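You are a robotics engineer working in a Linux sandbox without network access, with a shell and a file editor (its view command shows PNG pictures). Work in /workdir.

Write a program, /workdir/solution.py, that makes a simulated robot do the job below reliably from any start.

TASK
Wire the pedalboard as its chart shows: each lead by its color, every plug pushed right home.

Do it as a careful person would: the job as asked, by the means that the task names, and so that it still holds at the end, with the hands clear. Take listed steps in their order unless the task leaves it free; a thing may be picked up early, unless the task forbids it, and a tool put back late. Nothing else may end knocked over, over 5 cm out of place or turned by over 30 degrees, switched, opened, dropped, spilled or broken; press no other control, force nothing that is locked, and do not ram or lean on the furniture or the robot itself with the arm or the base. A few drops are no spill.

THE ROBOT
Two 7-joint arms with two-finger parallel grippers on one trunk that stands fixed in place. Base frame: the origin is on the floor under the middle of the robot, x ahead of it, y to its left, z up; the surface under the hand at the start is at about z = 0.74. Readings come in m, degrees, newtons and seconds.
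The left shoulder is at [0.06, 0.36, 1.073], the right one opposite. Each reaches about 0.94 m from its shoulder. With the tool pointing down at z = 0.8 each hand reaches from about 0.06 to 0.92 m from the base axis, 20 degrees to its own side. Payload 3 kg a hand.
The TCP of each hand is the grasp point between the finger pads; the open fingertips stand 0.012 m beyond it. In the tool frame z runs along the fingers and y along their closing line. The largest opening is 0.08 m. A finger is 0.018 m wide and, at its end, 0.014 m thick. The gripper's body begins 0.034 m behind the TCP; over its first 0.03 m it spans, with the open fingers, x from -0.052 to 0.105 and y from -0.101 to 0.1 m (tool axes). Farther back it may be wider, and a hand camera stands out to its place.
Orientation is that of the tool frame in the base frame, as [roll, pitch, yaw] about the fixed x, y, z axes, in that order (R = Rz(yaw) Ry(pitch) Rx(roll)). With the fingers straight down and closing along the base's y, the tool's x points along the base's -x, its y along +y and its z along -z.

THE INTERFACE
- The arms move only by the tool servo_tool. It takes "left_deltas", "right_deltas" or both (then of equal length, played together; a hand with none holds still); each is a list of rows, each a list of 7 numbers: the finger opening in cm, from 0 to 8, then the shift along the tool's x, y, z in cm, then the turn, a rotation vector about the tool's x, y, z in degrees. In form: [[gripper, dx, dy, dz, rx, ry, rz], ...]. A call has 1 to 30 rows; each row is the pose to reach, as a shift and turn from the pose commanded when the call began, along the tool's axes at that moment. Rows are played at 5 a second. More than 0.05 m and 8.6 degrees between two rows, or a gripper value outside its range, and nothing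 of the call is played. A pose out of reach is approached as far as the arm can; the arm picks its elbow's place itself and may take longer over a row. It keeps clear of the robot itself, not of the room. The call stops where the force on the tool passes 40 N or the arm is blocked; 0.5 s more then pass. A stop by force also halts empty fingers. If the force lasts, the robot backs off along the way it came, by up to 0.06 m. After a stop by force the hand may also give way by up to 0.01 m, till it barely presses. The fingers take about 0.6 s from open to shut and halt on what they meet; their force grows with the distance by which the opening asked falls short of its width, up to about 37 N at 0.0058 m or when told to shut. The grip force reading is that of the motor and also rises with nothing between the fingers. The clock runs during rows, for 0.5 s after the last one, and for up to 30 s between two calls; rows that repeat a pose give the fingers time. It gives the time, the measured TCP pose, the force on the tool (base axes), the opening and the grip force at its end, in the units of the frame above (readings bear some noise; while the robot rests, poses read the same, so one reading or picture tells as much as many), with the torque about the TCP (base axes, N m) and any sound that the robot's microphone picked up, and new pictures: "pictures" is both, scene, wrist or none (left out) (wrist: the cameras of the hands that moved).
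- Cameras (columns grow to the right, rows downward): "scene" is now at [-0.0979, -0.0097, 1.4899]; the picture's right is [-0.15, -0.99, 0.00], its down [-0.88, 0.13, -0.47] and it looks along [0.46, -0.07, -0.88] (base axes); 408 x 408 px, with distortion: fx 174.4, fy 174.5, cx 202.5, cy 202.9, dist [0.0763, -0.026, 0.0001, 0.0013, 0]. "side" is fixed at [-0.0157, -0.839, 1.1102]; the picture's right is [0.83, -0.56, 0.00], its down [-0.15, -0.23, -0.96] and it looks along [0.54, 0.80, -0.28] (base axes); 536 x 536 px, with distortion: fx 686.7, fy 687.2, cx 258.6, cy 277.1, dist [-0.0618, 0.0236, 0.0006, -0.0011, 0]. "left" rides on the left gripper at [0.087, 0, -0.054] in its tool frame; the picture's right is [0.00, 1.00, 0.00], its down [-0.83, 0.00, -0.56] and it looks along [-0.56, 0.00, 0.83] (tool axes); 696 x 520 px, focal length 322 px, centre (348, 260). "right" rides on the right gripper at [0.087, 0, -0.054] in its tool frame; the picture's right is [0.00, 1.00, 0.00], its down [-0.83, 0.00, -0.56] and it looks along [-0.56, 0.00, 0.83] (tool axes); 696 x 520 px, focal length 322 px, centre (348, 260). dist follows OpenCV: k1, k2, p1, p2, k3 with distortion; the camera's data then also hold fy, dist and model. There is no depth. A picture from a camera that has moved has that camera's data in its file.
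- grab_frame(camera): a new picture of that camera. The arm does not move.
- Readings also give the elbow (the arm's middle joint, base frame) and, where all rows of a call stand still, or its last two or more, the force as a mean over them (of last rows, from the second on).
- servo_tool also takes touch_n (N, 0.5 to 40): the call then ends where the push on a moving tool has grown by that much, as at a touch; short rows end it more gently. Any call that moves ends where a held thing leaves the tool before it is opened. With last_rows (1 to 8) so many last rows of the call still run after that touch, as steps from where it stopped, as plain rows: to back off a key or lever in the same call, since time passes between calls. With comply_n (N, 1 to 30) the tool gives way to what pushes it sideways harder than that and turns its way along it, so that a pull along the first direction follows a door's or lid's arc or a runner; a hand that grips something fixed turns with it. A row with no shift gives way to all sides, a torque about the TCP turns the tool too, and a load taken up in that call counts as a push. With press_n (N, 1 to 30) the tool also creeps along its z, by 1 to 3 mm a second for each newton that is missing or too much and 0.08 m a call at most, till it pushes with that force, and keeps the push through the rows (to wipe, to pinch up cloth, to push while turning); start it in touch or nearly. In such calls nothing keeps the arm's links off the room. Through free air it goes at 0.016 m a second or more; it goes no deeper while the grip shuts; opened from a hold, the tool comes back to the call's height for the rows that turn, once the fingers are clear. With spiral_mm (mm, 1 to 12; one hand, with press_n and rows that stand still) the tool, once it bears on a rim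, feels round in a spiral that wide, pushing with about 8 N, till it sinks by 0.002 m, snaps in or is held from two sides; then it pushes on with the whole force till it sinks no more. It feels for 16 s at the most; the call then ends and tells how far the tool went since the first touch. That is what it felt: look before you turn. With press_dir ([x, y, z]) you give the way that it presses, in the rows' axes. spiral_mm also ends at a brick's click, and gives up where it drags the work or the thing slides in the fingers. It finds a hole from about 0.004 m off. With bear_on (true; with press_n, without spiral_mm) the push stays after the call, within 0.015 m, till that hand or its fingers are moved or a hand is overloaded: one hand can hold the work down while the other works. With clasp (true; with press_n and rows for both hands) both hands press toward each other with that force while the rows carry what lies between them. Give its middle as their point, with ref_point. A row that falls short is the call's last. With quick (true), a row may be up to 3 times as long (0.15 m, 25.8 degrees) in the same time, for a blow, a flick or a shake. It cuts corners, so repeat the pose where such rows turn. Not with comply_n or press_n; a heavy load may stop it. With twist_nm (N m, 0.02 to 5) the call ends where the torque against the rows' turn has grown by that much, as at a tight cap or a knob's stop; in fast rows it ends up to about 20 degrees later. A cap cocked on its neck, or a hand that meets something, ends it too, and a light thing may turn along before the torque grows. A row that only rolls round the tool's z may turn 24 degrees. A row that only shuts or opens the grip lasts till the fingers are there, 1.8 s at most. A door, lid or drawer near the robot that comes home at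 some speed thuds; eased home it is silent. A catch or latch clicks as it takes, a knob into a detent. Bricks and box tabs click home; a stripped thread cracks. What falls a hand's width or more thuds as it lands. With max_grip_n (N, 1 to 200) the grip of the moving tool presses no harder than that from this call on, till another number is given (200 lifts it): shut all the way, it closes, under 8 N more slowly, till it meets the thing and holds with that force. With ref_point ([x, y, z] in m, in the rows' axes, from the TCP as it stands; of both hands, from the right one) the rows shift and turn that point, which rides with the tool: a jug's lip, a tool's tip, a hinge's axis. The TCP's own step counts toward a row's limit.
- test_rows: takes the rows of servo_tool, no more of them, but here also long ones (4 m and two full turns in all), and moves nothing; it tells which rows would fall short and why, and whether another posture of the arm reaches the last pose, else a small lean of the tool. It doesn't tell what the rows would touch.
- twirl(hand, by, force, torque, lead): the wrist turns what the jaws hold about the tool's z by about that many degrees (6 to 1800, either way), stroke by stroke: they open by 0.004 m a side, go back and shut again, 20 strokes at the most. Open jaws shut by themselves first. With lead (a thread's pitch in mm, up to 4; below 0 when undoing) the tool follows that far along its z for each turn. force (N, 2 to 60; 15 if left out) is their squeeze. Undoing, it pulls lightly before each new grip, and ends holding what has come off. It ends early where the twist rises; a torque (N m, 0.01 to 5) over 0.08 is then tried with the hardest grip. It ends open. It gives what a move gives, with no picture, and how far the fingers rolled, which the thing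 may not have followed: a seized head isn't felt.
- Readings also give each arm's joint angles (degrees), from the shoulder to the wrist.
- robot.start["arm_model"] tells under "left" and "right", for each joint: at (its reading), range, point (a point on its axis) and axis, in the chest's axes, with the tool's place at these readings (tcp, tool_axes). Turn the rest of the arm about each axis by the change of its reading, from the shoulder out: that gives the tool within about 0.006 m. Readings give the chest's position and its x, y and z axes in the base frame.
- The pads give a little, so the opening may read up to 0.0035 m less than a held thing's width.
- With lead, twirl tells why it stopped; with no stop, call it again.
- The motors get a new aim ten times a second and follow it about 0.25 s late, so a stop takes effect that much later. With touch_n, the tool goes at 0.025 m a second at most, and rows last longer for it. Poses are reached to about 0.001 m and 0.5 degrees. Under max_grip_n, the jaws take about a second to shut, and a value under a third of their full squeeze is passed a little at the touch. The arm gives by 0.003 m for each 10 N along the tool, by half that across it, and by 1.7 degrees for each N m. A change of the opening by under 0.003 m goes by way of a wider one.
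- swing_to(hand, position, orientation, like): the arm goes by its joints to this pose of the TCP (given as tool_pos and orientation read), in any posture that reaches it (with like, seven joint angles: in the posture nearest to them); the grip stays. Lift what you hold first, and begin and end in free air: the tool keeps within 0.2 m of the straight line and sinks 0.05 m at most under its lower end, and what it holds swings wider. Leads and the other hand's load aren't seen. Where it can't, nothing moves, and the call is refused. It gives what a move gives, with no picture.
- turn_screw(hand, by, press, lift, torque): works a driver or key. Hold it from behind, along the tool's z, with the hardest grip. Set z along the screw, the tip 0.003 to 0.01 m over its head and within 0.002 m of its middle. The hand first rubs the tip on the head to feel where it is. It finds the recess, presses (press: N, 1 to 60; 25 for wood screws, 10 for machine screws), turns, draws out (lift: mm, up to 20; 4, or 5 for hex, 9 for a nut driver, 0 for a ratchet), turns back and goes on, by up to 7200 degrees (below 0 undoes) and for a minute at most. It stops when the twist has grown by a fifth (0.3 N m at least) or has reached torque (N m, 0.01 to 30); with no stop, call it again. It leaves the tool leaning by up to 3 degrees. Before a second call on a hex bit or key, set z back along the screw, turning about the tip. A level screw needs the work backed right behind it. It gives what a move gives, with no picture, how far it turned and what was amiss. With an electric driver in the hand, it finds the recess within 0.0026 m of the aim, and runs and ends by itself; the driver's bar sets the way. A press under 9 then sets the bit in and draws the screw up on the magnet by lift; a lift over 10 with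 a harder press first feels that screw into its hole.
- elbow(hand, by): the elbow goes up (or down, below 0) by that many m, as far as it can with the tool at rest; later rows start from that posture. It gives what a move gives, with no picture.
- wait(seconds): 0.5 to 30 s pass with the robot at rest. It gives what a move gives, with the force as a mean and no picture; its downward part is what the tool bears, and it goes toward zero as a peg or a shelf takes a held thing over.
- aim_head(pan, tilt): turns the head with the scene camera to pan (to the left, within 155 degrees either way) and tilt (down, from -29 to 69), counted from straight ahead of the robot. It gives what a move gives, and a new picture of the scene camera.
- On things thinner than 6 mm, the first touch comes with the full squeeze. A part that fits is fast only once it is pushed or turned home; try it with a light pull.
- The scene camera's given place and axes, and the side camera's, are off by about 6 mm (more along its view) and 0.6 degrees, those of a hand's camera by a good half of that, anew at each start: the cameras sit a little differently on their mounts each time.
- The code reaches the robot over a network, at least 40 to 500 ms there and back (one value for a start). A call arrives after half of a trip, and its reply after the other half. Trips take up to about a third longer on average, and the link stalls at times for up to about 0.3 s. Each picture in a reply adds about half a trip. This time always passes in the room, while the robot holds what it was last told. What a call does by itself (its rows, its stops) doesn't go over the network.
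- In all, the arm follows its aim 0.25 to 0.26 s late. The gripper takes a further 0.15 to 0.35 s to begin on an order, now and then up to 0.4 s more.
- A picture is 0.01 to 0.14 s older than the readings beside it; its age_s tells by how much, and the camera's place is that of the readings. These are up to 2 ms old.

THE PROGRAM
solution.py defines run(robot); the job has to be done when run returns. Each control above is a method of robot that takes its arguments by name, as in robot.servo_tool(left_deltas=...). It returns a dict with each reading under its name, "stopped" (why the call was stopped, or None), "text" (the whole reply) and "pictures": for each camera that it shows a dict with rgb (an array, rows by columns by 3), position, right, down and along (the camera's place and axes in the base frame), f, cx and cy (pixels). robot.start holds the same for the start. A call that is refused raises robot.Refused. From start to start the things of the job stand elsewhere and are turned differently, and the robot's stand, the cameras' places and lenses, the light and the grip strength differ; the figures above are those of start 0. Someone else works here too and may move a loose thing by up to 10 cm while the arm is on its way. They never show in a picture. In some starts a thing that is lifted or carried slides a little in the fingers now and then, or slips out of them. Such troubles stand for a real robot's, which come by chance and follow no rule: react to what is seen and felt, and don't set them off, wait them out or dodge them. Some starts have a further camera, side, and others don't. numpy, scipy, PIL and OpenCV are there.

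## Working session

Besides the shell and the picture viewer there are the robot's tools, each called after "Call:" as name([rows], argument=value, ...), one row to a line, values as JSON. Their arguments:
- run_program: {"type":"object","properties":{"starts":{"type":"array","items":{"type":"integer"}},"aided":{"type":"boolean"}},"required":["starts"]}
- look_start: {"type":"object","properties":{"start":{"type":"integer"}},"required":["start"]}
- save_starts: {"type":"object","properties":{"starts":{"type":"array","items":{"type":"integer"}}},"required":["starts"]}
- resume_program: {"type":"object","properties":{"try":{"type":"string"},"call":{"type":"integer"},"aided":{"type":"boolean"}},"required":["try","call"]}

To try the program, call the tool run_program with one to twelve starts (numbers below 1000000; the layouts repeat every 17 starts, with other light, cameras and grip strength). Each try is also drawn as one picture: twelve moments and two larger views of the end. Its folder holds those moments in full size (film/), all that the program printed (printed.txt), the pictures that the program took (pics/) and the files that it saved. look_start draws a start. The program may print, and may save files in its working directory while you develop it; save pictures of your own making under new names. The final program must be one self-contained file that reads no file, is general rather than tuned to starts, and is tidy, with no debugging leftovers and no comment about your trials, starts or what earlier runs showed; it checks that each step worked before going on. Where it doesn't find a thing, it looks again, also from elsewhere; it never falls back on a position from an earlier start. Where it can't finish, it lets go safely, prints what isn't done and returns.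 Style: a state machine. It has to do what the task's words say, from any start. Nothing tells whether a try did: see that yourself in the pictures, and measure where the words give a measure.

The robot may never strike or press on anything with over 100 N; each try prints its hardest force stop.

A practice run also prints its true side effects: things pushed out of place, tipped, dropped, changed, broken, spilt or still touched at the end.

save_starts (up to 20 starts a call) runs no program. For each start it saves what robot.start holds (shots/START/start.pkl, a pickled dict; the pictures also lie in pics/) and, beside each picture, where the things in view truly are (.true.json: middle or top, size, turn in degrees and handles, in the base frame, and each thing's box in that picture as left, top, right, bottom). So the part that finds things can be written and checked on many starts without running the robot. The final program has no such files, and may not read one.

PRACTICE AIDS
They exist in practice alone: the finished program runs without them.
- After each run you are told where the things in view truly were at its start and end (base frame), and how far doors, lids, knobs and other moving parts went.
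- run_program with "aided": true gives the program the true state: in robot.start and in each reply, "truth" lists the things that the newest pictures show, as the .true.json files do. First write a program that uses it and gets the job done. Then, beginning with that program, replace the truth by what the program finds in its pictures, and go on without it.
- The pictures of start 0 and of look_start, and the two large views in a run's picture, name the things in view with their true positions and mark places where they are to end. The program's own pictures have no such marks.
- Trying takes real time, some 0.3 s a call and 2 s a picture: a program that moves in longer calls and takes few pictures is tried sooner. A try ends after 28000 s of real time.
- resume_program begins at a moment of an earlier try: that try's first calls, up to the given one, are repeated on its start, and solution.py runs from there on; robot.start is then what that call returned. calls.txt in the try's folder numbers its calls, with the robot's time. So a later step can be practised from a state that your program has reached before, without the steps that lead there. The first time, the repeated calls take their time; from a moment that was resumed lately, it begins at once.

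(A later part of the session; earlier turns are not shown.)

```bash
cd /workdir; cat src/a_head.py src/b_board.py
```

```text
"""Wire a pedalboard as its chart shows.

A state machine calibrates the hand cameras on the jacks, reads the chart, and then, plug by
plug, looks at the table, picks a plug up, measures how it sits in the fingers and pushes it
home. Lengths are in metres and angles in degrees.
"""
import collections
import functools
import itertools
from dataclasses import dataclass, replace

import cv2
import numpy as np
from scipy import ndimage
from scipy.optimize import least_squares
from scipy.spatial.transform import Rotation

HANDS = ("left", "right")
UP = np.array([0.0, 0.0, 1.0])
TABLE_Z = 0.74


# ---------------------------------------------------------------- the things of the job

@dataclass(frozen=True)
class PlugShape:
    """A plug along its axis: a black cone at the cable, a coloured body, a metal pin."""
    body: float
    radius: float
    pin: float
    pin_radius: float
    cable_radius: float
    rounding: float
    cone: float = 0.0109
    cone_radius: float = 0.00403


AUDIO = PlugShape(0.034, 0.0067, 0.029, 0.0032, 0.00223, 0.00135)
DC = PlugShape(0.027, 0.00547, 0.009, 0.00275, 0.00162, 0.0007)
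LEAD_SHAPE = {"orange": AUDIO, "blue": AUDIO, "green": AUDIO, "white": DC, "purple": DC, "red": DC}
CABLE_LENGTH = {"orange": 0.18, "blue": 0.31, "green": 0.18, "white": 0.30, "purple": 0.30, "red": 0.37}
HUE = {"red": 0.0, "orange": 24.0, "yellow": 47.0, "green": 125.0, "blue": 218.0, "purple": 272.0}

# The board's frame has its origin at the middle jack, x into the pedals and y to the left.
JACKS = (("fuzz in", 0.256, AUDIO), ("fuzz out", 0.194, AUDIO),
         ("tremolo in", 0.149, AUDIO), ("tremolo DC", 0.118, DC), ("tremolo out", 0.087, AUDIO),
         ("9 V", 0.038, DC), ("12 V", 0.0, DC), ("18 V", -0.038, DC),
         ("chorus in", -0.087, AUDIO), ("chorus DC", -0.118, DC), ("chorus out", -0.149, AUDIO),
         ("delay in", -0.194, AUDIO), ("delay DC", -0.225, DC), ("delay out", -0.256, AUDIO))
JACK_Y = np.array([jack[1] for jack in JACKS])
JACK_HEIGHT = 0.046
PEDALS = (("red", 0.225), ("yellow", 0.118), ("blue", -0.118), ("green", -0.225))
PEDAL_TOP = 0.020
KNOB_TOP = 0.036


# ---------------------------------------------------------------- geometry

def turn(axis, angle):
    cos, sin = np.cos(np.radians(angle)), np.sin(np.radians(angle))
    return np.array({"x": [[1, 0, 0], [0, cos, -sin], [0, sin, cos]],
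                     "y": [[cos, 0, sin], [0, 1, 0], [-sin, 0, cos]],
                     "z": [[cos, -sin, 0], [sin, cos, 0], [0, 0, 1]]}[axis])


def tool_axes(yaw, tilt=0.0, roll=0.0):
    """Fingers down, the camera looking towards `yaw`; tilt swings the fingers forward."""
    return turn("z", yaw) @ turn("x", roll) @ turn("y", -tilt) @ np.diag([-1.0, 1.0, -1.0])


def direction(yaw, pitch=0.0):
    yaw, pitch = np.radians(yaw), np.radians(pitch)
    return np.array([np.cos(yaw) * np.cos(pitch), np.sin(yaw) * np.cos(pitch), np.sin(pitch)])


def wrap(angle):
    return (angle + 180.0) % 360.0 - 180.0


def unit(vector):
    return vector / np.linalg.norm(vector, axis=-1, keepdims=True)


def grid(*ranges):
    """All combinations of the given values, in the last axis."""
    return np.stack(np.meshgrid(*ranges, indexing="ij"), -1)


class Board:
    def __init__(self, x, y, z, yaw):
        self.origin = np.array([x, y, z], float)
        self.yaw = float(yaw)
        self.axes = turn("z", yaw)

    def to_base(self, points):
        return self.origin + np.asarray(points, float) @ self.axes.T

    def to_board(self, points):
        return (np.asarray(points, float) - self.origin) @ self.axes

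    def jack(self, index):
        return self.origin + np.multiply.outer(JACK_Y[index], self.axes[:, 1])


# ---------------------------------------------------------------- cameras

class Camera:
    """A hand's camera: where it sits in the tool frame, and its colour cast."""

    def __init__(self, picture, tcp, axes):
        self.f = picture["f"]
        self.centre = np.array([picture["cx"], picture["cy"]]) - 0.5
        self.given_place = axes.T @ (np.array(picture["position"]) - tcp)
        given = np.column_stack([picture[key] for key in ("right", "down", "along")])
        self.given_axes = Rotation.from_matrix(axes.T @ given).as_matrix()
        self.white = np.full(3, 160.0, np.float32)
        self.correct(np.zeros(6))

    def correct(self, error):
        self.error = np.array(error)
        self.place = self.given_place + error[:3]
        self.axes = Rotation.from_rotvec(error[3:]).as_matrix() @ self.given_axes


class View:
    """A picture of a hand's camera, with the tool's pose when it was taken."""

    def __init__(self, camera, rgb, tcp, axes, opening):
        self.camera, self.rgb, self.tcp, self.axes, self.opening = camera, rgb, tcp, axes, opening
        self.free = self.finger_mask()

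    @property
    def eye(self):
        return self.tcp + self.axes @ self.camera.place

    @property
    def image(self):
        """Colours relative to that of the table."""
        return self.rgb.astype(np.float32) / self.camera.white

    def project(self, points):
        local = (np.asarray(points) - self.eye) @ (self.axes @ self.camera.axes)
        return self.camera.centre + self.camera.f * local[..., :2] / np.maximum(local[..., 2:], 1e-3)

    def ray(self, pixels):
        flat = (np.asarray(pixels, float) - self.camera.centre) / self.camera.f
        local = np.concatenate([flat, np.ones_like(flat[..., :1])], -1)
        return local @ (self.axes @ self.camera.axes).T

    def finger_mask(self):
        """1 where the picture shows the room, 0 where the hand's own fingers may be."""
        mask = np.ones(self.rgb.shape[:2], np.uint8)
        margin = 0.0005 if self.camera.error.any() else 0.004
        for side in (-1, 1):
            def slab(inner, outer, z):
                ys = side * (self.opening / 2 + np.array([inner - margin, outer + margin]))
                return grid([-0.0095, 0.0095], ys, [z]).reshape(-1, 3)
            pad = [slab(0.0, 0.015, 0.012 + margin), slab(0.0, 0.015, -0.009 - margin)]
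            shank = [slab(0.008, 0.016, -0.008), slab(0.008, 0.030, -0.026), slab(0.006, 0.030, -0.04)]
            for part in (pad, shank):
                pixels = self.project(self.tcp + np.vstack(part) @ self.axes.T)
                cv2.fillConvexPoly(mask, cv2.convexHull(np.round(pixels).astype(np.int32)), 0)
        return mask

    def sample(self, points, image=None):
        """Colours at a 2-D array of points, and which of these the picture shows."""
        pixels = self.project(points).astype(np.float32)
        return lookup(self.image if image is None else image, pixels), lookup(self.free, pixels) > 0


def lookup(image, pixels):
    return cv2.remap(image, np.ascontiguousarray(pixels, np.float32), None, cv2.INTER_LINEAR)


def ramp(value, low, high):
    return np.clip((value - low) / (high - low), 0.0, 1.0)


def colour_share(image, colour):
    """How surely each pixel has this saturated colour, from 0 to 1."""
    hue, saturation, value = np.moveaxis(cv2.cvtColor(image, cv2.COLOR_RGB2HSV), -1, 0)
    width = 11.0 if colour in ("red", "orange", "yellow") else 26.0
    pale = 0.42 if colour == "orange" else 0.25
    off = np.abs(wrap(hue - HUE[colour]))
    return ramp(off, 1.3 * width, 0.8 * width) * ramp(saturation, pale, pale + 0.25) * ramp(value, 0.06, 0.14)


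def set_white(view):
    """Takes the camera's white from the grey that fills most of a picture of the table."""
    pixels = view.rgb[view.free > 0][::7].astype(np.float32)
    pixels = pixels[pixels.min(1) > 0.8 * np.median(pixels.min(1))]
    cast = np.log(pixels[:, [0, 2]] / pixels[:, 1:2])
    counts, red, blue = np.histogram2d(*cast.T, bins=60, range=[[-0.3, 0.3], [-0.45, 0.3]])
    i, j = np.unravel_index(ndimage.gaussian_filter(counts, 1.5).argmax(), counts.shape)
    near = np.hypot(cast[:, 0] - red[i], cast[:, 1] - blue[j]) < 0.05
    view.camera.white = np.median(pixels[near], 0).astype(np.float32)


# ---------------------------------------------------------------- finding the board

def locate_pedals(views):
    """The board's rough pose from the row of coloured pedal tops, or None."""
    step = 0.005
    xs, ys = np.arange(0.25, 1.05, step), np.arange(-0.7, 0.7, step)
    points = grid(xs, ys, [TABLE_Z + JACK_HEIGHT + PEDAL_TOP])[:, :, 0]
    samples = [view.sample(points) for view in views]
    seen = np.maximum(sum(shown.astype(np.float32) for _, shown in samples), 1)
    maps = {}
    for colour, _ in PEDALS:
        share = sum(colour_share(image, colour) * shown for image, shown in samples) / seen
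        maps[colour] = 2.0 * cv2.blur(share, (27, 19)) - 1.5 * cv2.blur(share, (39, 31))
    best = (0.0, None)
    for yaw in np.arange(-40.0, 40.1, 1.0):
        score = 0.0
        for colour, y in PEDALS:
            shift = turn("z", yaw) @ [0.05, y, 0.0] / step
            score = score + ndimage.shift(maps[colour], -shift[:2], order=1)
        i, j = np.unravel_index(score.argmax(), score.shape)
        if score[i, j] > best[0]:
            best = (score[i, j], Board(xs[i], ys[j], TABLE_Z + JACK_HEIGHT, yaw))
    return best[1] if best[0] > 1.6 else None


def jack_pattern(shape, step):
    """A jack as it looks from the front: a dark hole in a light nut, or in a dark one."""
    half = int(round((0.006 if shape is AUDIO else 0.0072) / step))
    a, b = np.mgrid[-half:half + 1, -half:half + 1] * step
    radius = np.hypot(a, b)
    if shape is AUDIO:
        pattern = ramp(radius, 0.0031, 0.0041)
    else:
        pattern = 0.45 * ramp(radius, 0.0025, 0.0033) + 0.55 * ramp(radius, 0.0043, 0.0053)
    return pattern.astype(np.float32)


def jack_response(view, board, shape, ys, zs):
    """How much each spot of the pedals' face looks like a jack of this shape."""
    step = abs(ys[1] - ys[0])
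    pattern = jack_pattern(shape, step)
    half = len(pattern) // 2
    pad = lambda v: np.linspace(v[0] - half * step, v[-1] + half * step, len(v) + 2 * half)
    image, shown = view.sample(board.to_base(grid([0.0], pad(ys), pad(zs))[0]))
    light = image.mean(-1) if shape is AUDIO else image.max(-1)
    response = cv2.matchTemplate(light, pattern, cv2.TM_CCOEFF_NORMED)
    whole = cv2.erode(shown.astype(np.uint8), np.ones(pattern.shape, np.uint8))
    return response * whole[half:-half, half:-half]


def match_row(view, board):
    """Shifts and turns a rough board pose until its row of jacks lies on those in the picture."""
    step = 0.0008
    ys, zs = np.arange(-0.32, 0.32, step), np.arange(-0.08, 0.06, step)
    maps = {}
    for shape in (AUDIO, DC):
        response = ramp(jack_response(view, board, shape, ys, zs), 0.5, 0.85)
        maps[shape] = cv2.GaussianBlur(cv2.dilate(response, np.ones((3, 3))), (0, 0), 1.2)
    moves = grid(np.arange(-0.05, 0.0501, 0.002), np.arange(-0.026, 0.0261, 0.0013), np.arange(-6, 6.1, 0.25))
    moves = moves.reshape(len(moves), -1, 3)
    eye = board.to_board(view.eye)
    score = 0.0
    for _, y, shape in JACKS:
        yaw = np.radians(moves[..., 2])
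        x, y = moves[..., 0] - y * np.sin(yaw), moves[..., 1] + y * np.cos(yaw)
        along = eye[0] / (eye[0] - x)
        rows = (eye[1] + along * (y - eye[1]) - ys[0]) / step
        columns = (eye[2] * (1 - along) - zs[0]) / step
        score = score + lookup(maps[shape], np.stack([columns, rows], -1))
    x, y, yaw = moves[np.unravel_index(score.argmax(), score.shape)]
    return Board(*board.to_base([x, y, 0.0]), board.yaw + yaw), float(score.max())


def spot_jacks(view, board, reach, skip=()):
    """The jacks that show within `reach` of where they should be, as (index, pixel)."""
    step = 0.00025
    offsets = np.arange(-reach, reach + step / 2, step)
    found = []
    for index, (_, y, shape) in enumerate(JACKS):
        sight = board.jack(index) - view.eye
        if index in skip or np.linalg.norm(sight) > 0.36 or unit(sight) @ board.axes[:, 0] < 0.4:
            continue
        response = jack_response(view, board, shape, y + offsets, offsets)
        i, j = np.unravel_index(response.argmax(), response.shape)
        if response[i, j] < 0.75 or not (0 < i < len(offsets) - 1 and 0 < j < len(offsets) - 1):
            continue
        across, down = response[i - 1:i + 2, j], response[i, j - 1:j + 2]
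        if min(across.min(), down.min()) > 0:
            spot = [0.0, y + offsets[i] + step * vertex(across), offsets[j] + step * vertex(down)]
            found.append((index, view.project(board.to_base(spot))))
    return found


def vertex(three):
    """Where a parabola through three values peaks, from the middle one."""
    bend = three[0] - 2 * three[1] + three[2]
    return float(np.clip(0.5 * (three[0] - three[2]) / bend, -1, 1)) if bend < 0 else 0.0


def adjust(sightings, board, camera=None):
    """Fits the board's pose, and the camera's mounting if one is given, to sighted jacks.

    Returns the board and the median miss in pixels.
    """
    sightings = [(view, [i for i, _ in found], np.array([p for _, p in found])) for view, found in sightings if found]
    start = np.r_[board.origin, np.radians(board.yaw)]
    spread = np.array([0.02, 0.02, 0.004, 0.05] if camera else [0.004, 0.004, 0.0003, 0.006])
    if camera:
        start, spread = np.r_[start, np.zeros(6)], np.r_[spread, [0.004] * 3, [0.008] * 3]

    def misses(x):
        values = start + x * spread
        if camera:
            camera.correct(values[4:])
        trial = Board(*values[:3], np.degrees(values[3]))
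        return trial, np.vstack([view.project(trial.jack(index)) - pixels for view, index, pixels in sightings])

    fit = least_squares(lambda x: np.r_[misses(x)[1].ravel() / 0.3, x], np.zeros(len(start)), loss="soft_l1")
    board, miss = misses(fit.x)
    return board, float(np.median(np.linalg.norm(miss, axis=1)))
```

```bash
cd /workdir; cat src/c_chart.py src/d_plugs.py src/e_held.py
```

```text
# ---------------------------------------------------------------- reading the chart

def chart_mappings(image):
    """Mappings from the chart's drawing to the picture, one for each row of coloured pedals in it.

    The drawing's coordinates are the board's y and the way down from the pedals' upper edge.
    """
    found = []
    for colour, _ in PEDALS:
        mask = cv2.medianBlur((colour_share(image, colour) > 0.25).astype(np.uint8), 3)
        mask = cv2.morphologyEx(mask, cv2.MORPH_CLOSE, np.ones((15, 9)))
        mask = cv2.morphologyEx(mask, cv2.MORPH_CLOSE, np.ones((3, 13)))
        mask = cv2.morphologyEx(mask, cv2.MORPH_OPEN, np.ones((9, 19)))
        outlines = [outline[:, 0] for outline in cv2.findContours(mask, cv2.RETR_EXTERNAL, cv2.CHAIN_APPROX_NONE)[0]]
        found.append([[outline[(outline @ way).argmax()] for way in ((-1, -1), (1, -1), (-1, 1), (1, 1))]
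                      for outline in outlines if cv2.contourArea(outline) > 500])
    model = np.array([(y + across, down) for _, y in PEDALS for down in (0.0, 0.1) for across in (0.0465, -0.0465)])
    for boxes in itertools.product(*found):
        mapping, fitting = cv2.findHomography(model, np.array(boxes, float).reshape(-1, 2), cv2.RANSAC, 3.5)
        if mapping is not None and fitting.sum() >= 11:
            yield mapping


def read_chart(view):
    """The two jacks of each lead, by its colour; None if the chart can't be made out."""
    image = np.ascontiguousarray(view.image[::-1, ::-1])
    for mapping, shift in itertools.product(chart_mappings(image), (0.0, -0.002, 0.002)):
        def colours(ys, downs):
            return lookup(image, cv2.perspectiveTransform(grid(ys, downs), mapping))

        paper = np.median(colours(np.linspace(0.22, 0.26, 9), np.linspace(0.11, 0.15, 9)), (0, 1))
        plugs = colours(JACK_Y + shift, np.linspace(0.082, 0.110, 12)) / np.maximum(paper, 0.05)
        wiring = {}
        for colour, shape in LEAD_SHAPE.items():
            share = ramp(plugs.min(-1), 0.55, 0.8) if colour == "white" else colour_share(plugs, colour)
            score = np.minimum(share[:, :5].mean(1), share[:, 7:].mean(1))
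            wiring[colour] = [index for index, jack in enumerate(JACKS) if jack[2] is shape and score[index] > 0.5]
        used = [*itertools.chain(*wiring.values())]
        if all(len(jacks) == 2 for jacks in wiring.values()) and len(set(used)) == len(used):
            return wiring
    return None

# ---------------------------------------------------------------- finding plugs

TRACE_STEP = 0.005


@dataclass(frozen=True)
class Plug:
    """The middle of a plug's body and the way that its pin points."""
    colour: str
    centre: np.ndarray
    yaw: float
    pitch: float = 0.0
    score: float = 0.0

    @property
    def shape(self):
        return LEAD_SHAPE[self.colour]

    @property
    def axis(self):
        return direction(self.yaw, self.pitch)

    def along(self, distance):
        return self.centre + np.multiply.outer(distance, self.axis)

    @property
    def tip(self):
        return self.along(self.shape.body / 2 + self.shape.pin)

    @property
    def root(self):
        return self.along(-self.shape.body / 2 - self.shape.cone)


class Shades:
    """A picture's pixels sorted into the leads' colours, black and bare table."""

    def __init__(self, view, board, plugged):
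        self.view, self.board, self.plugged = view, board, plugged
        self.image = cv2.GaussianBlur(view.image, (0, 0), 0.6)
        light = self.image.mean(-1)
        self.chroma = np.ptp(self.image, axis=-1) / np.maximum(self.image.max(-1), 0.2)
        self.contrast = light / self.table_light(light)
        self.black = ramp(self.image.max(-1), 0.42, 0.24) * ramp(np.ptp(self.image, axis=-1), 0.17, 0.09)
        self.shares, self.cables = {}, {}

    def table_light(self, light):
        """How bright the bare table is, or would be, at each pixel."""
        coarse = light[3::6, 3::6]
        grey = ((self.chroma < 0.14) & (light > 0.35) & (self.view.free > 0))[3::6, 3::6].astype(np.float32)
        size = 2 * int(np.clip(1.6 / (self.view.eye[2] - TABLE_Z), 5, 14)) + 1
        filled = (cv2.GaussianBlur(coarse * grey, (0, 0), size / 3) + 1e-3) / (cv2.GaussianBlur(grey, (0, 0), size / 3) + 1e-3)
        return cv2.resize(ndimage.percentile_filter(np.where(grey > 0, coarse, filled), 72, size), light.shape[::-1])

    def share(self, colour):
        if colour not in self.shares:
            white = ramp(self.contrast, 1.01, 1.11) * ramp(self.chroma, 0.25, 0.15)
            self.shares[colour] = white if colour == "white" else colour_share(self.image, colour)
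        return self.shares[colour]

    def cable(self, colour):
        """How surely each pixel shows a cable of this colour. A white one shows as a thin light line."""
        if colour not in self.cables:
            share = ramp(self.share(colour), 0.3, 0.8)
            if colour == "white":
                size = 2 * int(np.clip(1.3 / (self.view.eye[2] - TABLE_Z), 3, 12)) + 1
                disc = cv2.getStructuringElement(cv2.MORPH_ELLIPSE, (size, size))
                line = cv2.morphologyEx(self.contrast, cv2.MORPH_TOPHAT, disc)
                share = ramp(line, 0.08, 0.18) * ramp(self.chroma, 0.25, 0.15) * ramp(self.contrast, 0.8, 0.98)
            self.cables[colour] = (share * self.view.free).astype(np.float32)
        return self.cables[colour]

    def trace(self, colour, start, yaw, length):
        """Follows a cable over the table from `start`, in steps of TRACE_STEP, for as long as it shows."""
        ridge = cv2.GaussianBlur(self.cable(colour), (0, 0), 1.2)
        bends = np.arange(-40.0, 40.1, 4.0)
        points, unseen = [np.array([start[0], start[1], TABLE_Z + 0.004])], 0
        while len(points) * TRACE_STEP < length and unseen < 5:
            ways = direction(yaw + bends, 0 * bends).T
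            ahead = points[-1] + np.array([0.8, 1.3, 1.8])[:, None] * TRACE_STEP * ways[:, None]
            scores = lookup(ridge, self.view.project(ahead)).mean(1) - 0.002 * np.abs(bends)
            unseen = 0 if scores.max() > 0.25 else unseen + 1
            yaw += 0.0 if unseen else bends[scores.argmax()]
            points.append(points[-1] + TRACE_STEP * direction(yaw))
        return np.array(points[:len(points) - unseen])

    def plug_scores(self, colour, centres, axes):
        """How well the picture shows a plug at each of these poses, from 0 to 1."""
        shape, view = LEAD_SHAPE[colour], self.view
        across = unit(np.cross(axes, centres - view.eye))

        def mean(image, alongs, sides):
            a, b = grid(alongs, sides).reshape(-1, 2).T[:, None, :, None]
            pixels = view.project(centres[:, None] + a * axes[:, None] + b * across[:, None])
            return lookup(image * view.free, pixels).mean(1)

        share, half, radius = self.share(colour), shape.body / 2, shape.radius
        length = np.linspace(-0.8, 0.8, 6) * half
        body = mean(share, length, np.array([-0.65, 0.0, 0.65]) * radius)
        beside = mean(share, length, np.array([-1.5, 1.5]) * radius)
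        ahead = mean(share, [half + 0.005], np.array([-0.8, 0.8]) * radius)
        cone = mean(self.black, -half - np.array([0.0035, 0.0055, 0.0075]), np.array([-0.4, 0.4]) * shape.cone_radius)
        cable = mean(share, -half - shape.cone - np.array([0.003, 0.006, 0.009]), [0.0])
        return np.clip(body - 0.5 * beside - 0.15 * ahead, 0, 1) * (0.3 + 0.55 * cone + 0.15 * cable)

    def outline_scores(self, colour, centres, axes):
        """How sharply the outlines of body and cone at each of these poses show, from -1 to 1."""
        shape, view = LEAD_SHAPE[colour], self.view
        sight = unit(centres - view.eye)
        across = unit(np.cross(axes, sight))
        ahead = np.cross(sight, across)
        lean = (axes * sight).sum(-1, keepdims=True)
        half, radius = shape.body / 2, shape.radius
        # Each entry: the place along the axis, sideways, and ahead as the camera sees it; the outward way.
        flanks = [(along * half, side * radius, 0.0, side, 0.0) for along in np.linspace(-0.8, 0.8, 7) for side in (-1, 1)]
        front = [(half, radius * np.sin(a), radius * np.cos(a), 0.5 * np.sin(a), np.cos(a)) for a in (-0.9, -0.7, 0.7, 0.9)]
        back = [(-half, radius * np.sin(a), -radius * np.cos(a), 0.5 * np.sin(a), -np.cos(a)) for a in (-1.0, 1.0)]
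        cone = [(-half - along * shape.cone, side * ((1 - along) * shape.cone_radius + along * shape.cable_radius), 0.0, side, 0.0)
                for along in (0.45, 0.65, 0.85) for side in (-1, 1)]
        ends = [(-half - shape.cone, 0.0, -shape.cable_radius, 0.0, -1.0), (-half, 0.0, shape.cone_radius, 0.0, 1.0)]

        def contrast(image, entries, ahead_sign=None):
            along, side, bulge, out_side, out_ahead = np.array(entries).T[:, None, :, None]
            bulge = bulge * (np.abs(lean) if ahead_sign is None else lean * ahead_sign)[:, None]
            points = centres[:, None] + along * axes[:, None] + side * across[:, None] + bulge * ahead[:, None]
            outward = out_side * across[:, None] + out_ahead * ahead[:, None]
            total = 0.0
            for step in (0.0005, 0.0012, 0.002):
                inner, outer = view.project(points - step * outward), view.project(points + step * outward)
                shown = lookup(view.free, inner) * lookup(view.free, outer)
                total = total + (lookup(image, inner) - lookup(image, outer)) * shown
            return total.mean(1) / 3

        share = self.share(colour)
        return (0.4 * contrast(share, flanks) + 0.15 * contrast(share, front + back) + 0.25 * contrast(self.black, cone)
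                + 0.1 * contrast(self.black, ends[:1], -1) + 0.1 * contrast(self.black, ends[1:], 1))

    def best_plug(self, colour, centre, shifts, yaws):
        """The best of the poses around `centre` on a level grid."""
        poses = grid(shifts, shifts, [0.0], yaws).reshape(-1, 4)
        centres = centre + poses[:, :3]
        scores = self.plug_scores(colour, centres, direction(poses[:, 3], 0 * poses[:, 3]).T)
        best = scores.argmax()
        return Plug(colour, centres[best], wrap(poses[best, 3]), 0.0, float(scores[best]))

    def chequer(self):
        """Points a millimetre apart on the table before the board, and their pixels."""
        points = self.board.to_base(grid(np.arange(-0.42, 0.0, 0.001), np.arange(-0.52, 0.52, 0.001), [0.006 - JACK_HEIGHT])[:, :, 0])
        return points, self.view.project(points).astype(np.float32)

    def plugs(self, colour):
        """The plugs of this colour that lie before the board."""
        shape = LEAD_SHAPE[colour]
        points, pixels = self.chequer
        share = lookup(self.share(colour) * self.beside_board, pixels)
        size = int(1500 * shape.radius) | 1
        disc = cv2.getStructuringElement(cv2.MORPH_ELLIPSE, (size, size)).astype(np.float32)
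        thick = cv2.filter2D(share, -1, disc / disc.sum())
        labels, _ = ndimage.label(thick > 0.72)
        found = []
        for index, box in enumerate(ndimage.find_objects(labels), 1):
            spots = points[box][labels[box] == index]
            if 8 < len(spots) < 1500:
                rough = self.best_plug(colour, spots.mean(0), np.arange(-0.009, 0.0091, 0.003), np.arange(0.0, 360.0, 10.0))
                found.append(self.best_plug(colour, rough.centre, np.arange(-0.003, 0.0031, 0.00075),
                                            rough.yaw + np.arange(-9.0, 9.1, 1.5)))
        return [plug for plug in found if plug.score > 0.45]

    def beside_board(self):
        """0 where the picture shows the fingers, the pedals or a plug in its jack, else 1."""
        board, plugged, mask = self.board, self.plugged, self.view.free.copy()
        boxes = [grid([-0.004, 0.13], [-0.28, 0.28], [-0.022, PEDAL_TOP])]
        boxes += [grid([-JACKS[index][2].body - 0.002, 0.0], JACK_Y[index] + [-0.008, 0.008], [-0.007, 0.007]) for index in plugged]
        for corners in boxes:
            pixels = np.clip(self.view.project(board.to_base(corners.reshape(-1, 3))), -1e5, 1e5)
            cv2.fillConvexPoly(mask, cv2.convexHull(pixels.astype(np.int32)), 0)
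        return mask


def merge_plugs(plugs):
    """Keeps the clearest of the sightings that are of one and the same plug."""
    kept = []
    for plug in sorted(plugs, key=lambda plug: -plug.score):
        if all(np.linalg.norm(plug.centre - other.centre) > 0.025 or abs(wrap(plug.yaw - other.yaw)) > 60 for other in kept):
            kept.append(plug)
    return kept


def triangulate(plug, pictures, spread):
    """The pose near `plug` that fits all these pictures best; `spread` is how far it may lie."""
    start = np.r_[plug.centre, plug.yaw, plug.pitch]
    steps = grid(*[[0.0, -1.0, 1.0]] * 5).reshape(-1, 5)
    best = np.zeros(5)
    for size in (0.6, 0.6, 0.4, 0.4, 0.25, 0.25, 0.15, 0.15, 0.08):
        trials = best + size * steps
        poses = start + trials * spread
        axes = direction(poses[:, 3], poses[:, 4]).T
        scores = np.mean([shades.outline_scores(plug.colour, poses[:, :3], axes) for shades in pictures], 0)
        lowest = poses[:, 2] - np.abs(axes[:, 2]) * plug.shape.body / 2 - plug.shape.radius
        best = trials[(scores - 0.004 * (trials ** 2).sum(1) - 20 * np.maximum(TABLE_Z - lowest, 0)).argmax()]
    pose = start + best * spread
    score = max(shades.plug_scores(plug.colour, pose[None, :3], direction(*pose[3:])[None])[0] for shades in pictures)
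    return Plug(plug.colour, pose[:3], pose[3], pose[4], float(score))


# ---------------------------------------------------------------- the plug in the fingers

GAMMA = 2.2
HOLD_SPREAD = np.array([0.002, 0.0005, 0.0015, 3.0])
WIDER = np.array([0.0, 0.0008, 0.0])


def hold_frame(holds):
    """The centre and axis, in the tool frame, of plugs held as (ahead, aside, deep, pitch)."""
    ahead, aside, deep, pitch = np.moveaxis(np.asarray(holds), -1, 0)
    pitch = np.radians(pitch)
    return np.stack([-ahead, aside, deep], -1), np.stack([-np.cos(pitch), 0 * pitch, -np.sin(pitch)], -1)


def hold_pixels(view, holds, marks):
    """Pixels of marks on held plugs: (along the axis, radius, angle from the side that faces the camera)."""
    centre, axis = hold_frame(holds)
    across = unit(np.cross(axis, centre - view.camera.place))
    facing = np.cross(axis, across)
    along, radius, angle = np.array(marks).T[..., None]
    spokes = np.cos(np.radians(angle)) * facing[..., None, :] + np.sin(np.radians(angle)) * across[..., None, :]
    return view.project(view.tcp + (centre[..., None, :] + along * axis[..., None, :] + radius * spokes) @ view.axes.T)


def plug_edges(shape):
    """Marks on a held plug's edges, and for each whether the lead's colour lies inside or outside it."""
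    half = shape.body / 2
    edges = [(-half, shape.cone_radius, angle, -1) for angle in np.linspace(-85, 85, 11)]
    edges += [(-half - shape.cone, shape.cable_radius, angle, 1) for angle in np.linspace(-70, 70, 7)]
    for side in (-1, 1):
        edges += [(half - shape.rounding, shape.radius, side * angle, 1) for angle in (32, 42, 52, 62, 72)]
        edges += [(1.2 * shape.rounding - half, shape.radius, side * angle, 1) for angle in (85, 95, 105, 115)]
        edges += [(-half - share * shape.cone, (1 - share) * shape.cone_radius + share * (shape.cable_radius + 0.00075), side * 92, 0)
                  for share in (0.45, 0.6, 0.75, 0.9)]
    return np.array(edges)[:, :3], np.array(edges)[:, 3]


def rough_hold(view, colour, expected):
    """The hold, on a coarse grid, whose edges part the lead's colour from the rest best."""
    marks, inside = plug_edges(LEAD_SHAPE[colour])
    share = cv2.GaussianBlur(near_share(view.image, colour), (0, 0), 1.2)
    holds = grid(np.arange(-0.016, 0.0201, 0.001), [0.0], np.arange(-0.008, 0.0171, 0.001),
                 expected[3] + np.arange(-30.0, 31.0, 3.0)).reshape(-1, 4)
    inner, outer = (lookup(share, hold_pixels(view, holds, marks[inside != 0] + side * WIDER)) for side in (-1, 1))
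    scores = ((inner - outer) * inside[inside != 0]).mean(1)
    return holds[(scores - 0.006 * np.linalg.norm((holds - expected) / HOLD_SPREAD, axis=1)).argmax()]


def measure_hold(view, colour, expected):
    """How the plug sits in the fingers, and the share of its edges that show where they then should."""
    marks, _ = plug_edges(LEAD_SHAPE[colour])
    light = view.image ** GAMMA
    hold = rough_hold(view, colour, expected)
    for reach in (3.0, 2.0, 1.5, 1.5):
        pixels = hold_pixels(view, hold, marks)
        normals = unit(hold_pixels(view, hold, marks + WIDER) - pixels)
        offsets = np.arange(-reach, reach + 0.01, 0.1)
        outer, inner = (lookup(light, pixels[:, None] + (offsets + gap)[:, None] * normals[:, None]) for gap in (0.8, -0.8))
        peak = np.linalg.norm(outer - inner, axis=-1).argmax(1)
        step = np.linalg.norm(outer ** (1 / GAMMA) - inner ** (1 / GAMMA), axis=-1)[np.arange(len(peak)), peak]
        weights = ramp(step, 0.03, 0.15) * (peak > 0) * (peak < len(offsets) - 1)
        edges = pixels + offsets[peak, None] * normals

        def misses(x):
            off = ((hold_pixels(view, expected + x * HOLD_SPREAD, marks) - edges) * normals).sum(1)
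            return np.r_[weights * off / 0.3, x]

        fit = least_squares(misses, (hold - expected) / HOLD_SPREAD, loss="soft_l1")
        hold = expected + fit.x * HOLD_SPREAD
    return hold, float((np.abs(fit.fun[:-4]) < 2.5 * weights).mean())


def near_share(image, colour):
    """Like colour_share, but also for white where it stands against the dark pads."""
    if colour == "white":
        return ramp(image.min(-1), 0.2, 0.45) * ramp(np.ptp(image, axis=-1), 0.3, 0.2)
    return colour_share(image, colour)


def over_pads(view, but=None):
    """How much of either dark finger pad is hidden by cables, other than that of the colour `but`."""
    outline = np.r_[grid(np.linspace(-0.001, 0.009, 12), [-0.0075])[:, 0], grid([0.009], np.linspace(-0.007, 0.003, 12))[:, 0]]
    hidden = []
    for side in (-1, 1):
        points = [[(x, side * (view.opening / 2 + y), z) for x, z in outline] for y in np.linspace(0.003, 0.006, 4)]
        image = lookup(view.image, view.project(view.tcp + np.array(points) @ view.axes.T))
        shares = [ramp(image.min(-1), 0.38, 0.5) if colour == "white" else colour_share(image, colour)
                  for colour in LEAD_SHAPE if colour != but]
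        hidden.append(float(np.maximum.reduce(shares).mean()))
    return max(hidden)
```

```bash
cd /workdir; cat src/m_arms.py src/n_grasps.py src/z_tail.py
```

```text
# ---------------------------------------------------------------- moving the arms

@dataclass(frozen=True)
class Pose:
    """A pose of the tool. The yaw is not wrapped, so it tells which way the wrist has turned."""
    position: np.ndarray
    yaw: float
    tilt: float = 0.0
    roll: float = 0.0

    @property
    def axes(self):
        return tool_axes(self.yaw, self.tilt, self.roll)

    @property
    def values(self):
        return np.r_[self.position, self.yaw, self.tilt, self.roll]

    @staticmethod
    def of(values):
        return Pose(np.array(values[:3]), *values[3:])

    def at(self, position):
        return Pose(np.array(position, float), self.yaw, self.tilt, self.roll)

    def shifted(self, shift):
        return self.at(self.position + shift)

    def at_height(self, z):
        return self.at([self.position[0], self.position[1], z])


class Chain:
    """An arm's joints: which posture, with the elbow on top, puts the tool at a pose."""

    def __init__(self, model, chest, chest_axes):
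        self.zero = np.radians(model["at"])
        self.limits = np.radians(np.array(model["range"]) + [6.0, -6.0])
        self.points = chest + np.array(model["point"]) @ chest_axes
        self.axes = unit(np.array(model["axis"]) @ chest_axes)
        self.tcp = chest + np.array(model["tcp"]) @ chest_axes
        self.tool = Rotation.from_matrix((np.array(model["tool_axes"]) @ chest_axes).T).as_matrix()

    def frame(self, joints):
        position, axes = self.tcp, self.tool
        turns = Rotation.from_rotvec(self.axes * (joints - self.zero)[:, None]).as_matrix()
        for point, rotation in zip(self.points[::-1], turns[::-1]):
            position, axes = point + rotation @ (position - point), rotation @ axes
        return position, axes

    def posture(self, pose):
        """The joint angles for this pose, or None if it is out of reach."""
        out = pose.position - self.points[0]
        bearing = np.degrees(np.arctan2(out[1], out[0]))
        sense = np.sign(self.axes[0, 2])
        guess = np.radians([sense * bearing, 25.0, 0.0, 115.0, 0.0, 30.0, sense * (bearing - pose.yaw)])
        low, high = self.limits.T
        if np.linalg.norm(out) > 0.93 or np.abs(np.clip(guess, low, high) - guess).max() > 0.9:
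            return None
        axes = pose.axes

        def misses(joints):
            position, reached = self.frame(joints)
            return np.r_[100 * (position - pose.position), 20 * (reached - axes).ravel(), 0.3 * joints[2], 0.15 * joints[4]]

        for roll in (0.0, 0.8, -0.8):
            start = np.clip(guess + [0, 0, 0, 0, roll, 0, -roll], low + 0.01, high - 0.01)
            fit = least_squares(misses, start, bounds=(low, high), max_nfev=40, xtol=1e-4, ftol=1e-4)
            if np.linalg.norm(fit.fun[:12]) < 0.2:
                return np.degrees(fit.x)
        return None

    def strain(self, poses):
        """How awkward the worst of these poses is for the arm: about 1 at the most, or infinite."""
        worst = 0.0
        for pose in poses:
            joints = self.posture(pose)
            if joints is None:
                return np.inf
            worst = max(worst, abs(joints[2]) / 45.0, (75.0 - joints[3]) / 45.0, (12.0 - joints[5]) / 50.0)
        return worst


class Arms:
    """Moves the hands to poses in the base frame and keeps the latest readings."""

    def __init__(self, robot):
        self.robot = robot
        self.reading = robot.start
        self.heard = ""
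        self.aim = {hand: self.pose(hand, 0.0) for hand in HANDS}
        self.opening = {hand: min(self.width(hand), 0.08) for hand in HANDS}
        self.cameras = {hand: Camera(robot.start["pictures"][hand], *self.frame(hand)) for hand in HANDS}
        chest = np.array(robot.start["chest position"]), np.array(robot.start["chest axes"])
        self.chains = {hand: Chain(robot.start["arm_model"][hand], *chest) for hand in HANDS}

    def frame(self, hand):
        axes = Rotation.from_euler("xyz", self.reading[hand + "_orientation"], degrees=True).as_matrix()
        return np.array(self.reading[hand + "_tool_pos"], float), axes

    def pose(self, hand, near_yaw=None):
        position, axes = self.frame(hand)
        near_yaw = self.aim[hand].yaw if near_yaw is None else near_yaw
        yaw, roll, pitch = Rotation.from_matrix(axes @ tool_axes(0.0).T).as_euler("ZXY", degrees=True)
        return Pose(position, near_yaw + wrap(yaw - near_yaw), -pitch, roll)

    def width(self, hand):
        return self.reading[hand + "_grip_width"]

    def force(self, hand):
        return np.array(self.reading.get(hand + "_mean force", self.reading[hand + "_wrist_force"]), float)

    def view(self, hand):
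        """The picture of this hand's camera from the last move, or else a new one."""
        picture = self.reading["pictures"].get(hand) or self.robot.grab_frame(camera=hand)["pictures"][hand]
        return View(self.cameras[hand], np.asarray(picture["rgb"]), *self.frame(hand), self.width(hand))

    def rows(self, hand, poses):
        aim = self.aim[hand]
        axes = aim.axes
        return [[100 * self.opening[hand], *map(float, 100 * axes.T @ (pose.position - aim.position)),
                 *map(float, Rotation.from_matrix(axes.T @ pose.axes).as_rotvec(degrees=True))] for pose in poses]

    def path(self, start, goals, step, swing):
        """Poses in short steps through the goals."""
        poses = []
        for goal in goals:
            change = goal.values - start.values
            count = int(max(1, np.ceil(np.linalg.norm(change[:3]) / step), np.ceil(np.linalg.norm(change[3:]) / swing)))
            poses += [Pose.of(start.values + change * k / count) for k in range(1, count + 1)]
            start = goal
        return poses

    def can_reach(self, hand, goals):
        poses = self.path(self.aim[hand], goals, 0.5, 60.0)
        try:
            reply = self.robot.test_rows(**{hand + "_deltas": self.rows(hand, poses[:30])})
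        except self.robot.Refused:
            return False
        return hand + " hand would fall short" not in reply

    def swing(self, hand, goal):
        """Goes through free air to the goal, ending with the elbow on top."""
        like = self.chains[hand].posture(goal)
        if like is None:
            return False
        orientation = Rotation.from_matrix(goal.axes).as_euler("xyz", degrees=True)
        try:
            self.reading = self.robot.swing_to(hand=hand, position=goal.position.tolist(),
                                               orientation=orientation.tolist(), like=like.tolist())
        except self.robot.Refused as refusal:  #DEV
            dev("   !! swing refused", hand, refusal)  #DEV
            return self.move(hand, goal)  #DEV
        except self.robot.Refused:
            return self.move(hand, goal)
        return self.note_aim(hand, [goal])

    def move(self, hand, *goals, opening=None, **options):
        if opening is not None:
            self.opening[hand] = opening
        return self.move_both({hand: goals or [self.aim[hand]]}, **options)

    def move_both(self, goals, step=0.04, swing=8.0, rest=0, look=False, **options):
        """Plays the hands' paths together. True if nothing stopped them and they arrived."""
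        paths = {hand: self.path(self.aim[hand], way, step, swing) for hand, way in goals.items()}
        count = max(map(len, paths.values())) + max(rest, 2 * look)
        paths = {hand: path + path[-1:] * (count - len(path)) for hand, path in paths.items()}
        self.heard = ""
        for first in range(0, count, 30):
            parts = {hand: path[first:first + 30] for hand, path in paths.items()}
            rows = {hand + "_deltas": self.rows(hand, part) for hand, part in parts.items()}
            pictures = "wrist" if look and first + 30 >= count else "none"
            self.reading = self.robot.servo_tool(pictures=pictures, **rows, **options)
            self.heard += str(self.reading.get("heard", ""))
            arrived = [self.note_aim(hand, part) for hand, part in parts.items()]
            if not all(arrived):
                return False
        return True

    def note_aim(self, hand, poses):
        """Follows the pose that the robot was last told to reach. False if it did not get there."""
        goal = poses[-1]
        if self.reading["stopped"]:
            position = self.frame(hand)[0]
            self.aim[hand] = self.pose(hand, min(poses, key=lambda p: np.linalg.norm(p.position - position)).yaw)
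            return False
        pose = self.pose(hand, goal.yaw)
        miss = pose.values - goal.values
        load = np.linalg.norm(self.force(hand))
        if np.linalg.norm(miss[:3]) > 0.006 + 0.0004 * load or np.abs(miss[3:]).max() > 3.0:
            self.aim[hand] = pose
            return False
        self.aim[hand] = Pose.of(goal.values + (0.3 * miss if load < 2.0 else 0.0))
        return True


# ---------------------------------------------------------------- choosing a grasp

FINGER_TIP = 0.012
FINGER_HALF_WIDTH = 0.009
FINGER_THICKNESS = 0.014


@functools.lru_cache
def hand_points(opening):
    """Points on the underside of the hand and its camera, in the tool frame."""
    inner, outer = opening / 2, opening / 2 + FINGER_THICKNESS
    parts = [grid([-0.009, 0.009], [-outer, -inner, inner, outer], [FINGER_TIP, -0.008]),
             grid([-0.009, 0.009], [-outer - 0.014, outer + 0.014], [-0.026]),
             grid([-0.015, 0.015], np.linspace(-0.088, 0.088, 19), [-0.034]),
             grid([-0.022, 0.022], np.linspace(-0.102, 0.102, 21), [-0.048, -0.065]),
             grid([-0.052, -0.03], [-0.02, 0.0, 0.02], [-0.04, -0.06]),
             grid([0.092], [-0.016, 0.0, 0.016], [-0.046]),
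             grid([0.114], [-0.016, 0.0, 0.016], [-0.062])]
    return np.vstack([part.reshape(-1, 3) for part in parts])


def clearance(board, plugged, points):
    """The least distance from these points to the pedals, their knobs and the plugs in their jacks."""
    boxes = [(-0.006, 0.15, -0.285, 0.285, -0.016), (0.0, 0.13, -0.275, 0.275, PEDAL_TOP),
             (0.014, 0.13, 0.07, 0.275, KNOB_TOP), (0.014, 0.13, -0.275, -0.07, KNOB_TOP)]
    for index in plugged:
        _, y, shape = JACKS[index]
        boxes.append((-shape.body - shape.cone, 0.0, y - shape.radius, y + shape.radius, shape.radius))
    x0, x1, y0, y1, top = np.array(boxes).T
    x, y, z = board.to_board(points).T[..., None]
    gaps = np.stack([np.maximum(x0 - x, x - x1), np.maximum(y0 - y, y - y1), z - top])
    return float((np.linalg.norm(np.maximum(gaps, 0.0), axis=0) + np.minimum(gaps.max(0), 0.0)).min())


@dataclass(frozen=True)
class Grasp:
    """Where the open fingers go. The skew is the angle by which the plug points to their left."""
    plug: Plug
    pose: Pose
    opening: float
    skew: float
    cost: float


def grasp_pose(plug, along, skew, tilt, table_z):
    """The pose that has the plug's axis well on the pads, as low as the table allows."""
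    pose = Pose(plug.centre, plug.yaw - skew, tilt)
    point, fingers = plug.along(along), pose.axes[:, 2]
    lowest = table_z + 0.0008 + FINGER_TIP * abs(fingers[2]) + FINGER_HALF_WIDTH * abs(pose.axes[2, 0])
    depth = max(0.004, (lowest - point[2]) / abs(fingers[2]))
    return pose.at(point - depth * fingers)


def straddle(plug, along, skew):
    """The least opening that lets the fingers down beside a plug which lies skew between them."""
    shape = plug.shape
    half = shape.body / 2
    spots = np.arange(-half - 0.08, half + shape.pin, 0.001)
    radii = np.select([spots > half, spots > -half, spots > -half - shape.cone],
                      [shape.pin_radius, shape.radius, shape.cone_radius], shape.cable_radius + 0.001)
    outline = np.column_stack([np.tile(spots - along, 2), np.r_[radii, -radii]]) @ turn("z", skew)[:2, :2].T
    return 2 * np.abs(outline[np.abs(outline[:, 0]) < FINGER_HALF_WIDTH + 0.0015, 1]).max()


def clutter_round(plug, shades):
    """A function that tells how surely other things than this plug lie at some points."""
    clutter = shades.clutter() * shades.view.free
    shape, half = plug.shape, plug.shape.body / 2
    for front, back, radius in ((half, -half, shape.radius + 0.0015), (half + shape.pin, -half - shape.cone - 0.012, 0.0055)):
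        hoops = np.cross(plug.axis, direction(plug.yaw + 90.0)), direction(plug.yaw + 90.0)
        angles = np.linspace(0, 2 * np.pi, 12)
        ring = radius * (np.outer(np.cos(angles), hoops[0]) + np.outer(np.sin(angles), hoops[1]))
        pixels = shades.view.project(np.vstack([plug.along(front + 0.002) + ring, plug.along(back - 0.002) + ring]))
        cv2.fillConvexPoly(clutter, cv2.convexHull(np.round(pixels).astype(np.int32)), 0.0)
    return lambda points: lookup(clutter, shades.view.project(points))


def in_the_way(clutter, point, yaw, opening):
    """How much of other leads would lie between the fingers, and how much beneath them."""
    sides = np.r_[np.linspace(0.0, 0.5, 8) * opening, opening / 2 + np.linspace(0.001, 0.015, 8)]
    spots = grid(np.linspace(-0.01, 0.01, 11), np.r_[sides, -sides], [0.0])[:, :, 0]
    return clutter(point + spots @ turn("z", yaw).T).reshape(11, 2, 2, 8).mean((0, 3)).sum(0)


def grasps(plug, shades):
    """The ways to take hold of a plug that keep the hand off the board, the best first."""
    board, plugged = shades.board, shades.plugged
    clutter = clutter_round(plug, shades)
    table_z = board.origin[2] - JACK_HEIGHT + 0.0007
    half = plug.shape.body / 2
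    options = []
    for skew, along in itertools.product((0, -12, 12, -24, 24, -34, 34, -43, 43, -51, 51, -58, 58, -64, 64),
                                         (-0.002, 0.002, -0.006, -half - 0.005, -half - 0.016)):
        plain = abs(skew) / 25 + (50 * abs(along + 0.002) if along > -half else 2.5)
        if options and plain > min(grasp.cost for grasp in options) + 1.5:
            continue
        least = straddle(plug, along, skew)
        for spare in (0.007, 0.004):
            opening = least + 2 * spare
            if opening > 0.08:
                continue
            between, beneath = in_the_way(clutter, plug.along(along), plug.yaw - skew, opening)
            for lean in (4.0, 14.0, 24.0):
                pose = grasp_pose(plug, along, skew, np.clip(lean + plug.pitch * np.cos(np.radians(skew)), -15, 24), table_z)
                room = clearance(board, plugged, pose.position + hand_points(round(opening, 3)) @ pose.axes.T)
                if room >= 0.003:
                    cost = (plain + 0.03 * lean + 40 * (0.007 - spare) + 100 * max(0.0, 0.009 - room)
                            + 12 * between + 8 * beneath)
                    options.append(Grasp(plug, pose, opening, skew, float(cost)))
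                if room > 0.009:
                    break
    return sorted(options, key=lambda grasp: grasp.cost)


import pickle as _pickle, sys as _sys
np.set_printoptions(precision=1, suppress=True, linewidth=200)
_LOG = []
_JOB = [None]
_view = Arms.view
def _logged(self, hand):
    v = _view(self, hand)
    f = _sys._getframe(1)
    while f.f_code.co_name.startswith('<') or f.f_code.co_name == 'shades': f = f.f_back
    j = _JOB[0]; extra = {}
    if j:
        e = j.errand
        extra = dict(board=None if j.board is None else (*j.board.origin, j.board.yaw), plugged=dict(j.plugged), wiring=j.wiring)
        if e: extra.update(colour=e.plug.colour, plug=(*e.plug.centre, e.plug.yaw, e.plug.pitch), jack=e.jack, held=None if e.held is None else tuple(e.held))
    _LOG.append(dict(hand=hand, sum=int(v.rgb.sum()), tcp=v.tcp, axes=v.axes, opening=v.opening, tag=f.f_code.co_name, time=self.reading.get('time'),
        given=(v.camera.given_place, v.camera.given_axes), error=v.camera.error, white=v.camera.white, extra=extra))
    _pickle.dump(_LOG, open('views.pkl', 'wb'))
    return v
Arms.view = _logged
_init = Job.__init__
def _new_init(self, robot):
    _init(self, robot); _JOB[0] = self; _pickle.dump(robot.start['arm_model'], open('model.pkl', 'wb'))
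Job.__init__ = _new_init
def dev(*a):
    with open('log.txt', 'a') as f: print(*a, file=f)
def plug_text(job, p):
    c = job.board.to_board(p.centre) * 1000
    return '(d%.0f y%.0f h%.1f yaw%.0f p%.0f s%.2f)' % (-c[0], c[1], 1000 * (p.centre[2] - TABLE_Z), p.yaw - job.board.yaw, p.pitch, p.score)
def grasp_text(g):
    return '[skew%.0f tilt%.0f open%.0f along%.0f cost%.1f]' % (g.skew, g.pose.tilt, 1000 * g.opening, 1000 * ((g.pose.position + 0.008 * g.pose.axes[:, 2] - g.plug.centre) @ g.plug.axis), g.cost)
_move_both = Arms.move_both
def _logged_move(self, goals, **kw):
    ok = _move_both(self, goals, **kw)
    st = self.reading['stopped']
    if not ok and not (st and 'as much as was asked' in st):
        dev('   !! move failed in', _sys._getframe(1).f_code.co_name, _sys._getframe(2).f_code.co_name, st,
            {h: (self.pose(h).values - g[-1].values) * [1000, 1000, 1000, 1, 1, 1] for h, g in goals.items()}, {h: np.round(self.reading[h + '_joint angles']) for h in goals})
    return ok
Arms.move_both = _logged_move
def _resume(robot, run, upto=None):
    """dev: a Job with the calibration of an earlier try"""
    L = _STATE
    robot.start['pictures'] = robot.start.get('pictures') or {}
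    for h in HANDS:
        if h not in robot.start['pictures']: robot.start['pictures'][h] = robot.grab_frame(camera=h)['pictures'][h]
    robot.start.setdefault('arm_model', L['arm_model'])
    j = Job(robot)
    for h in HANDS:
        c = j.arms.cameras[h]; c.given_place, c.given_axes = map(np.array, L[h]['given']); c.white = np.array(L[h]['white'], np.float32); c.correct(np.array(L[h]['error']))
    j.board = Board(*L['board']); j.boards = {h: j.board for h in HANDS}; j.wiring = L['wiring']; j.plugged = L['plugged']
    return j
```

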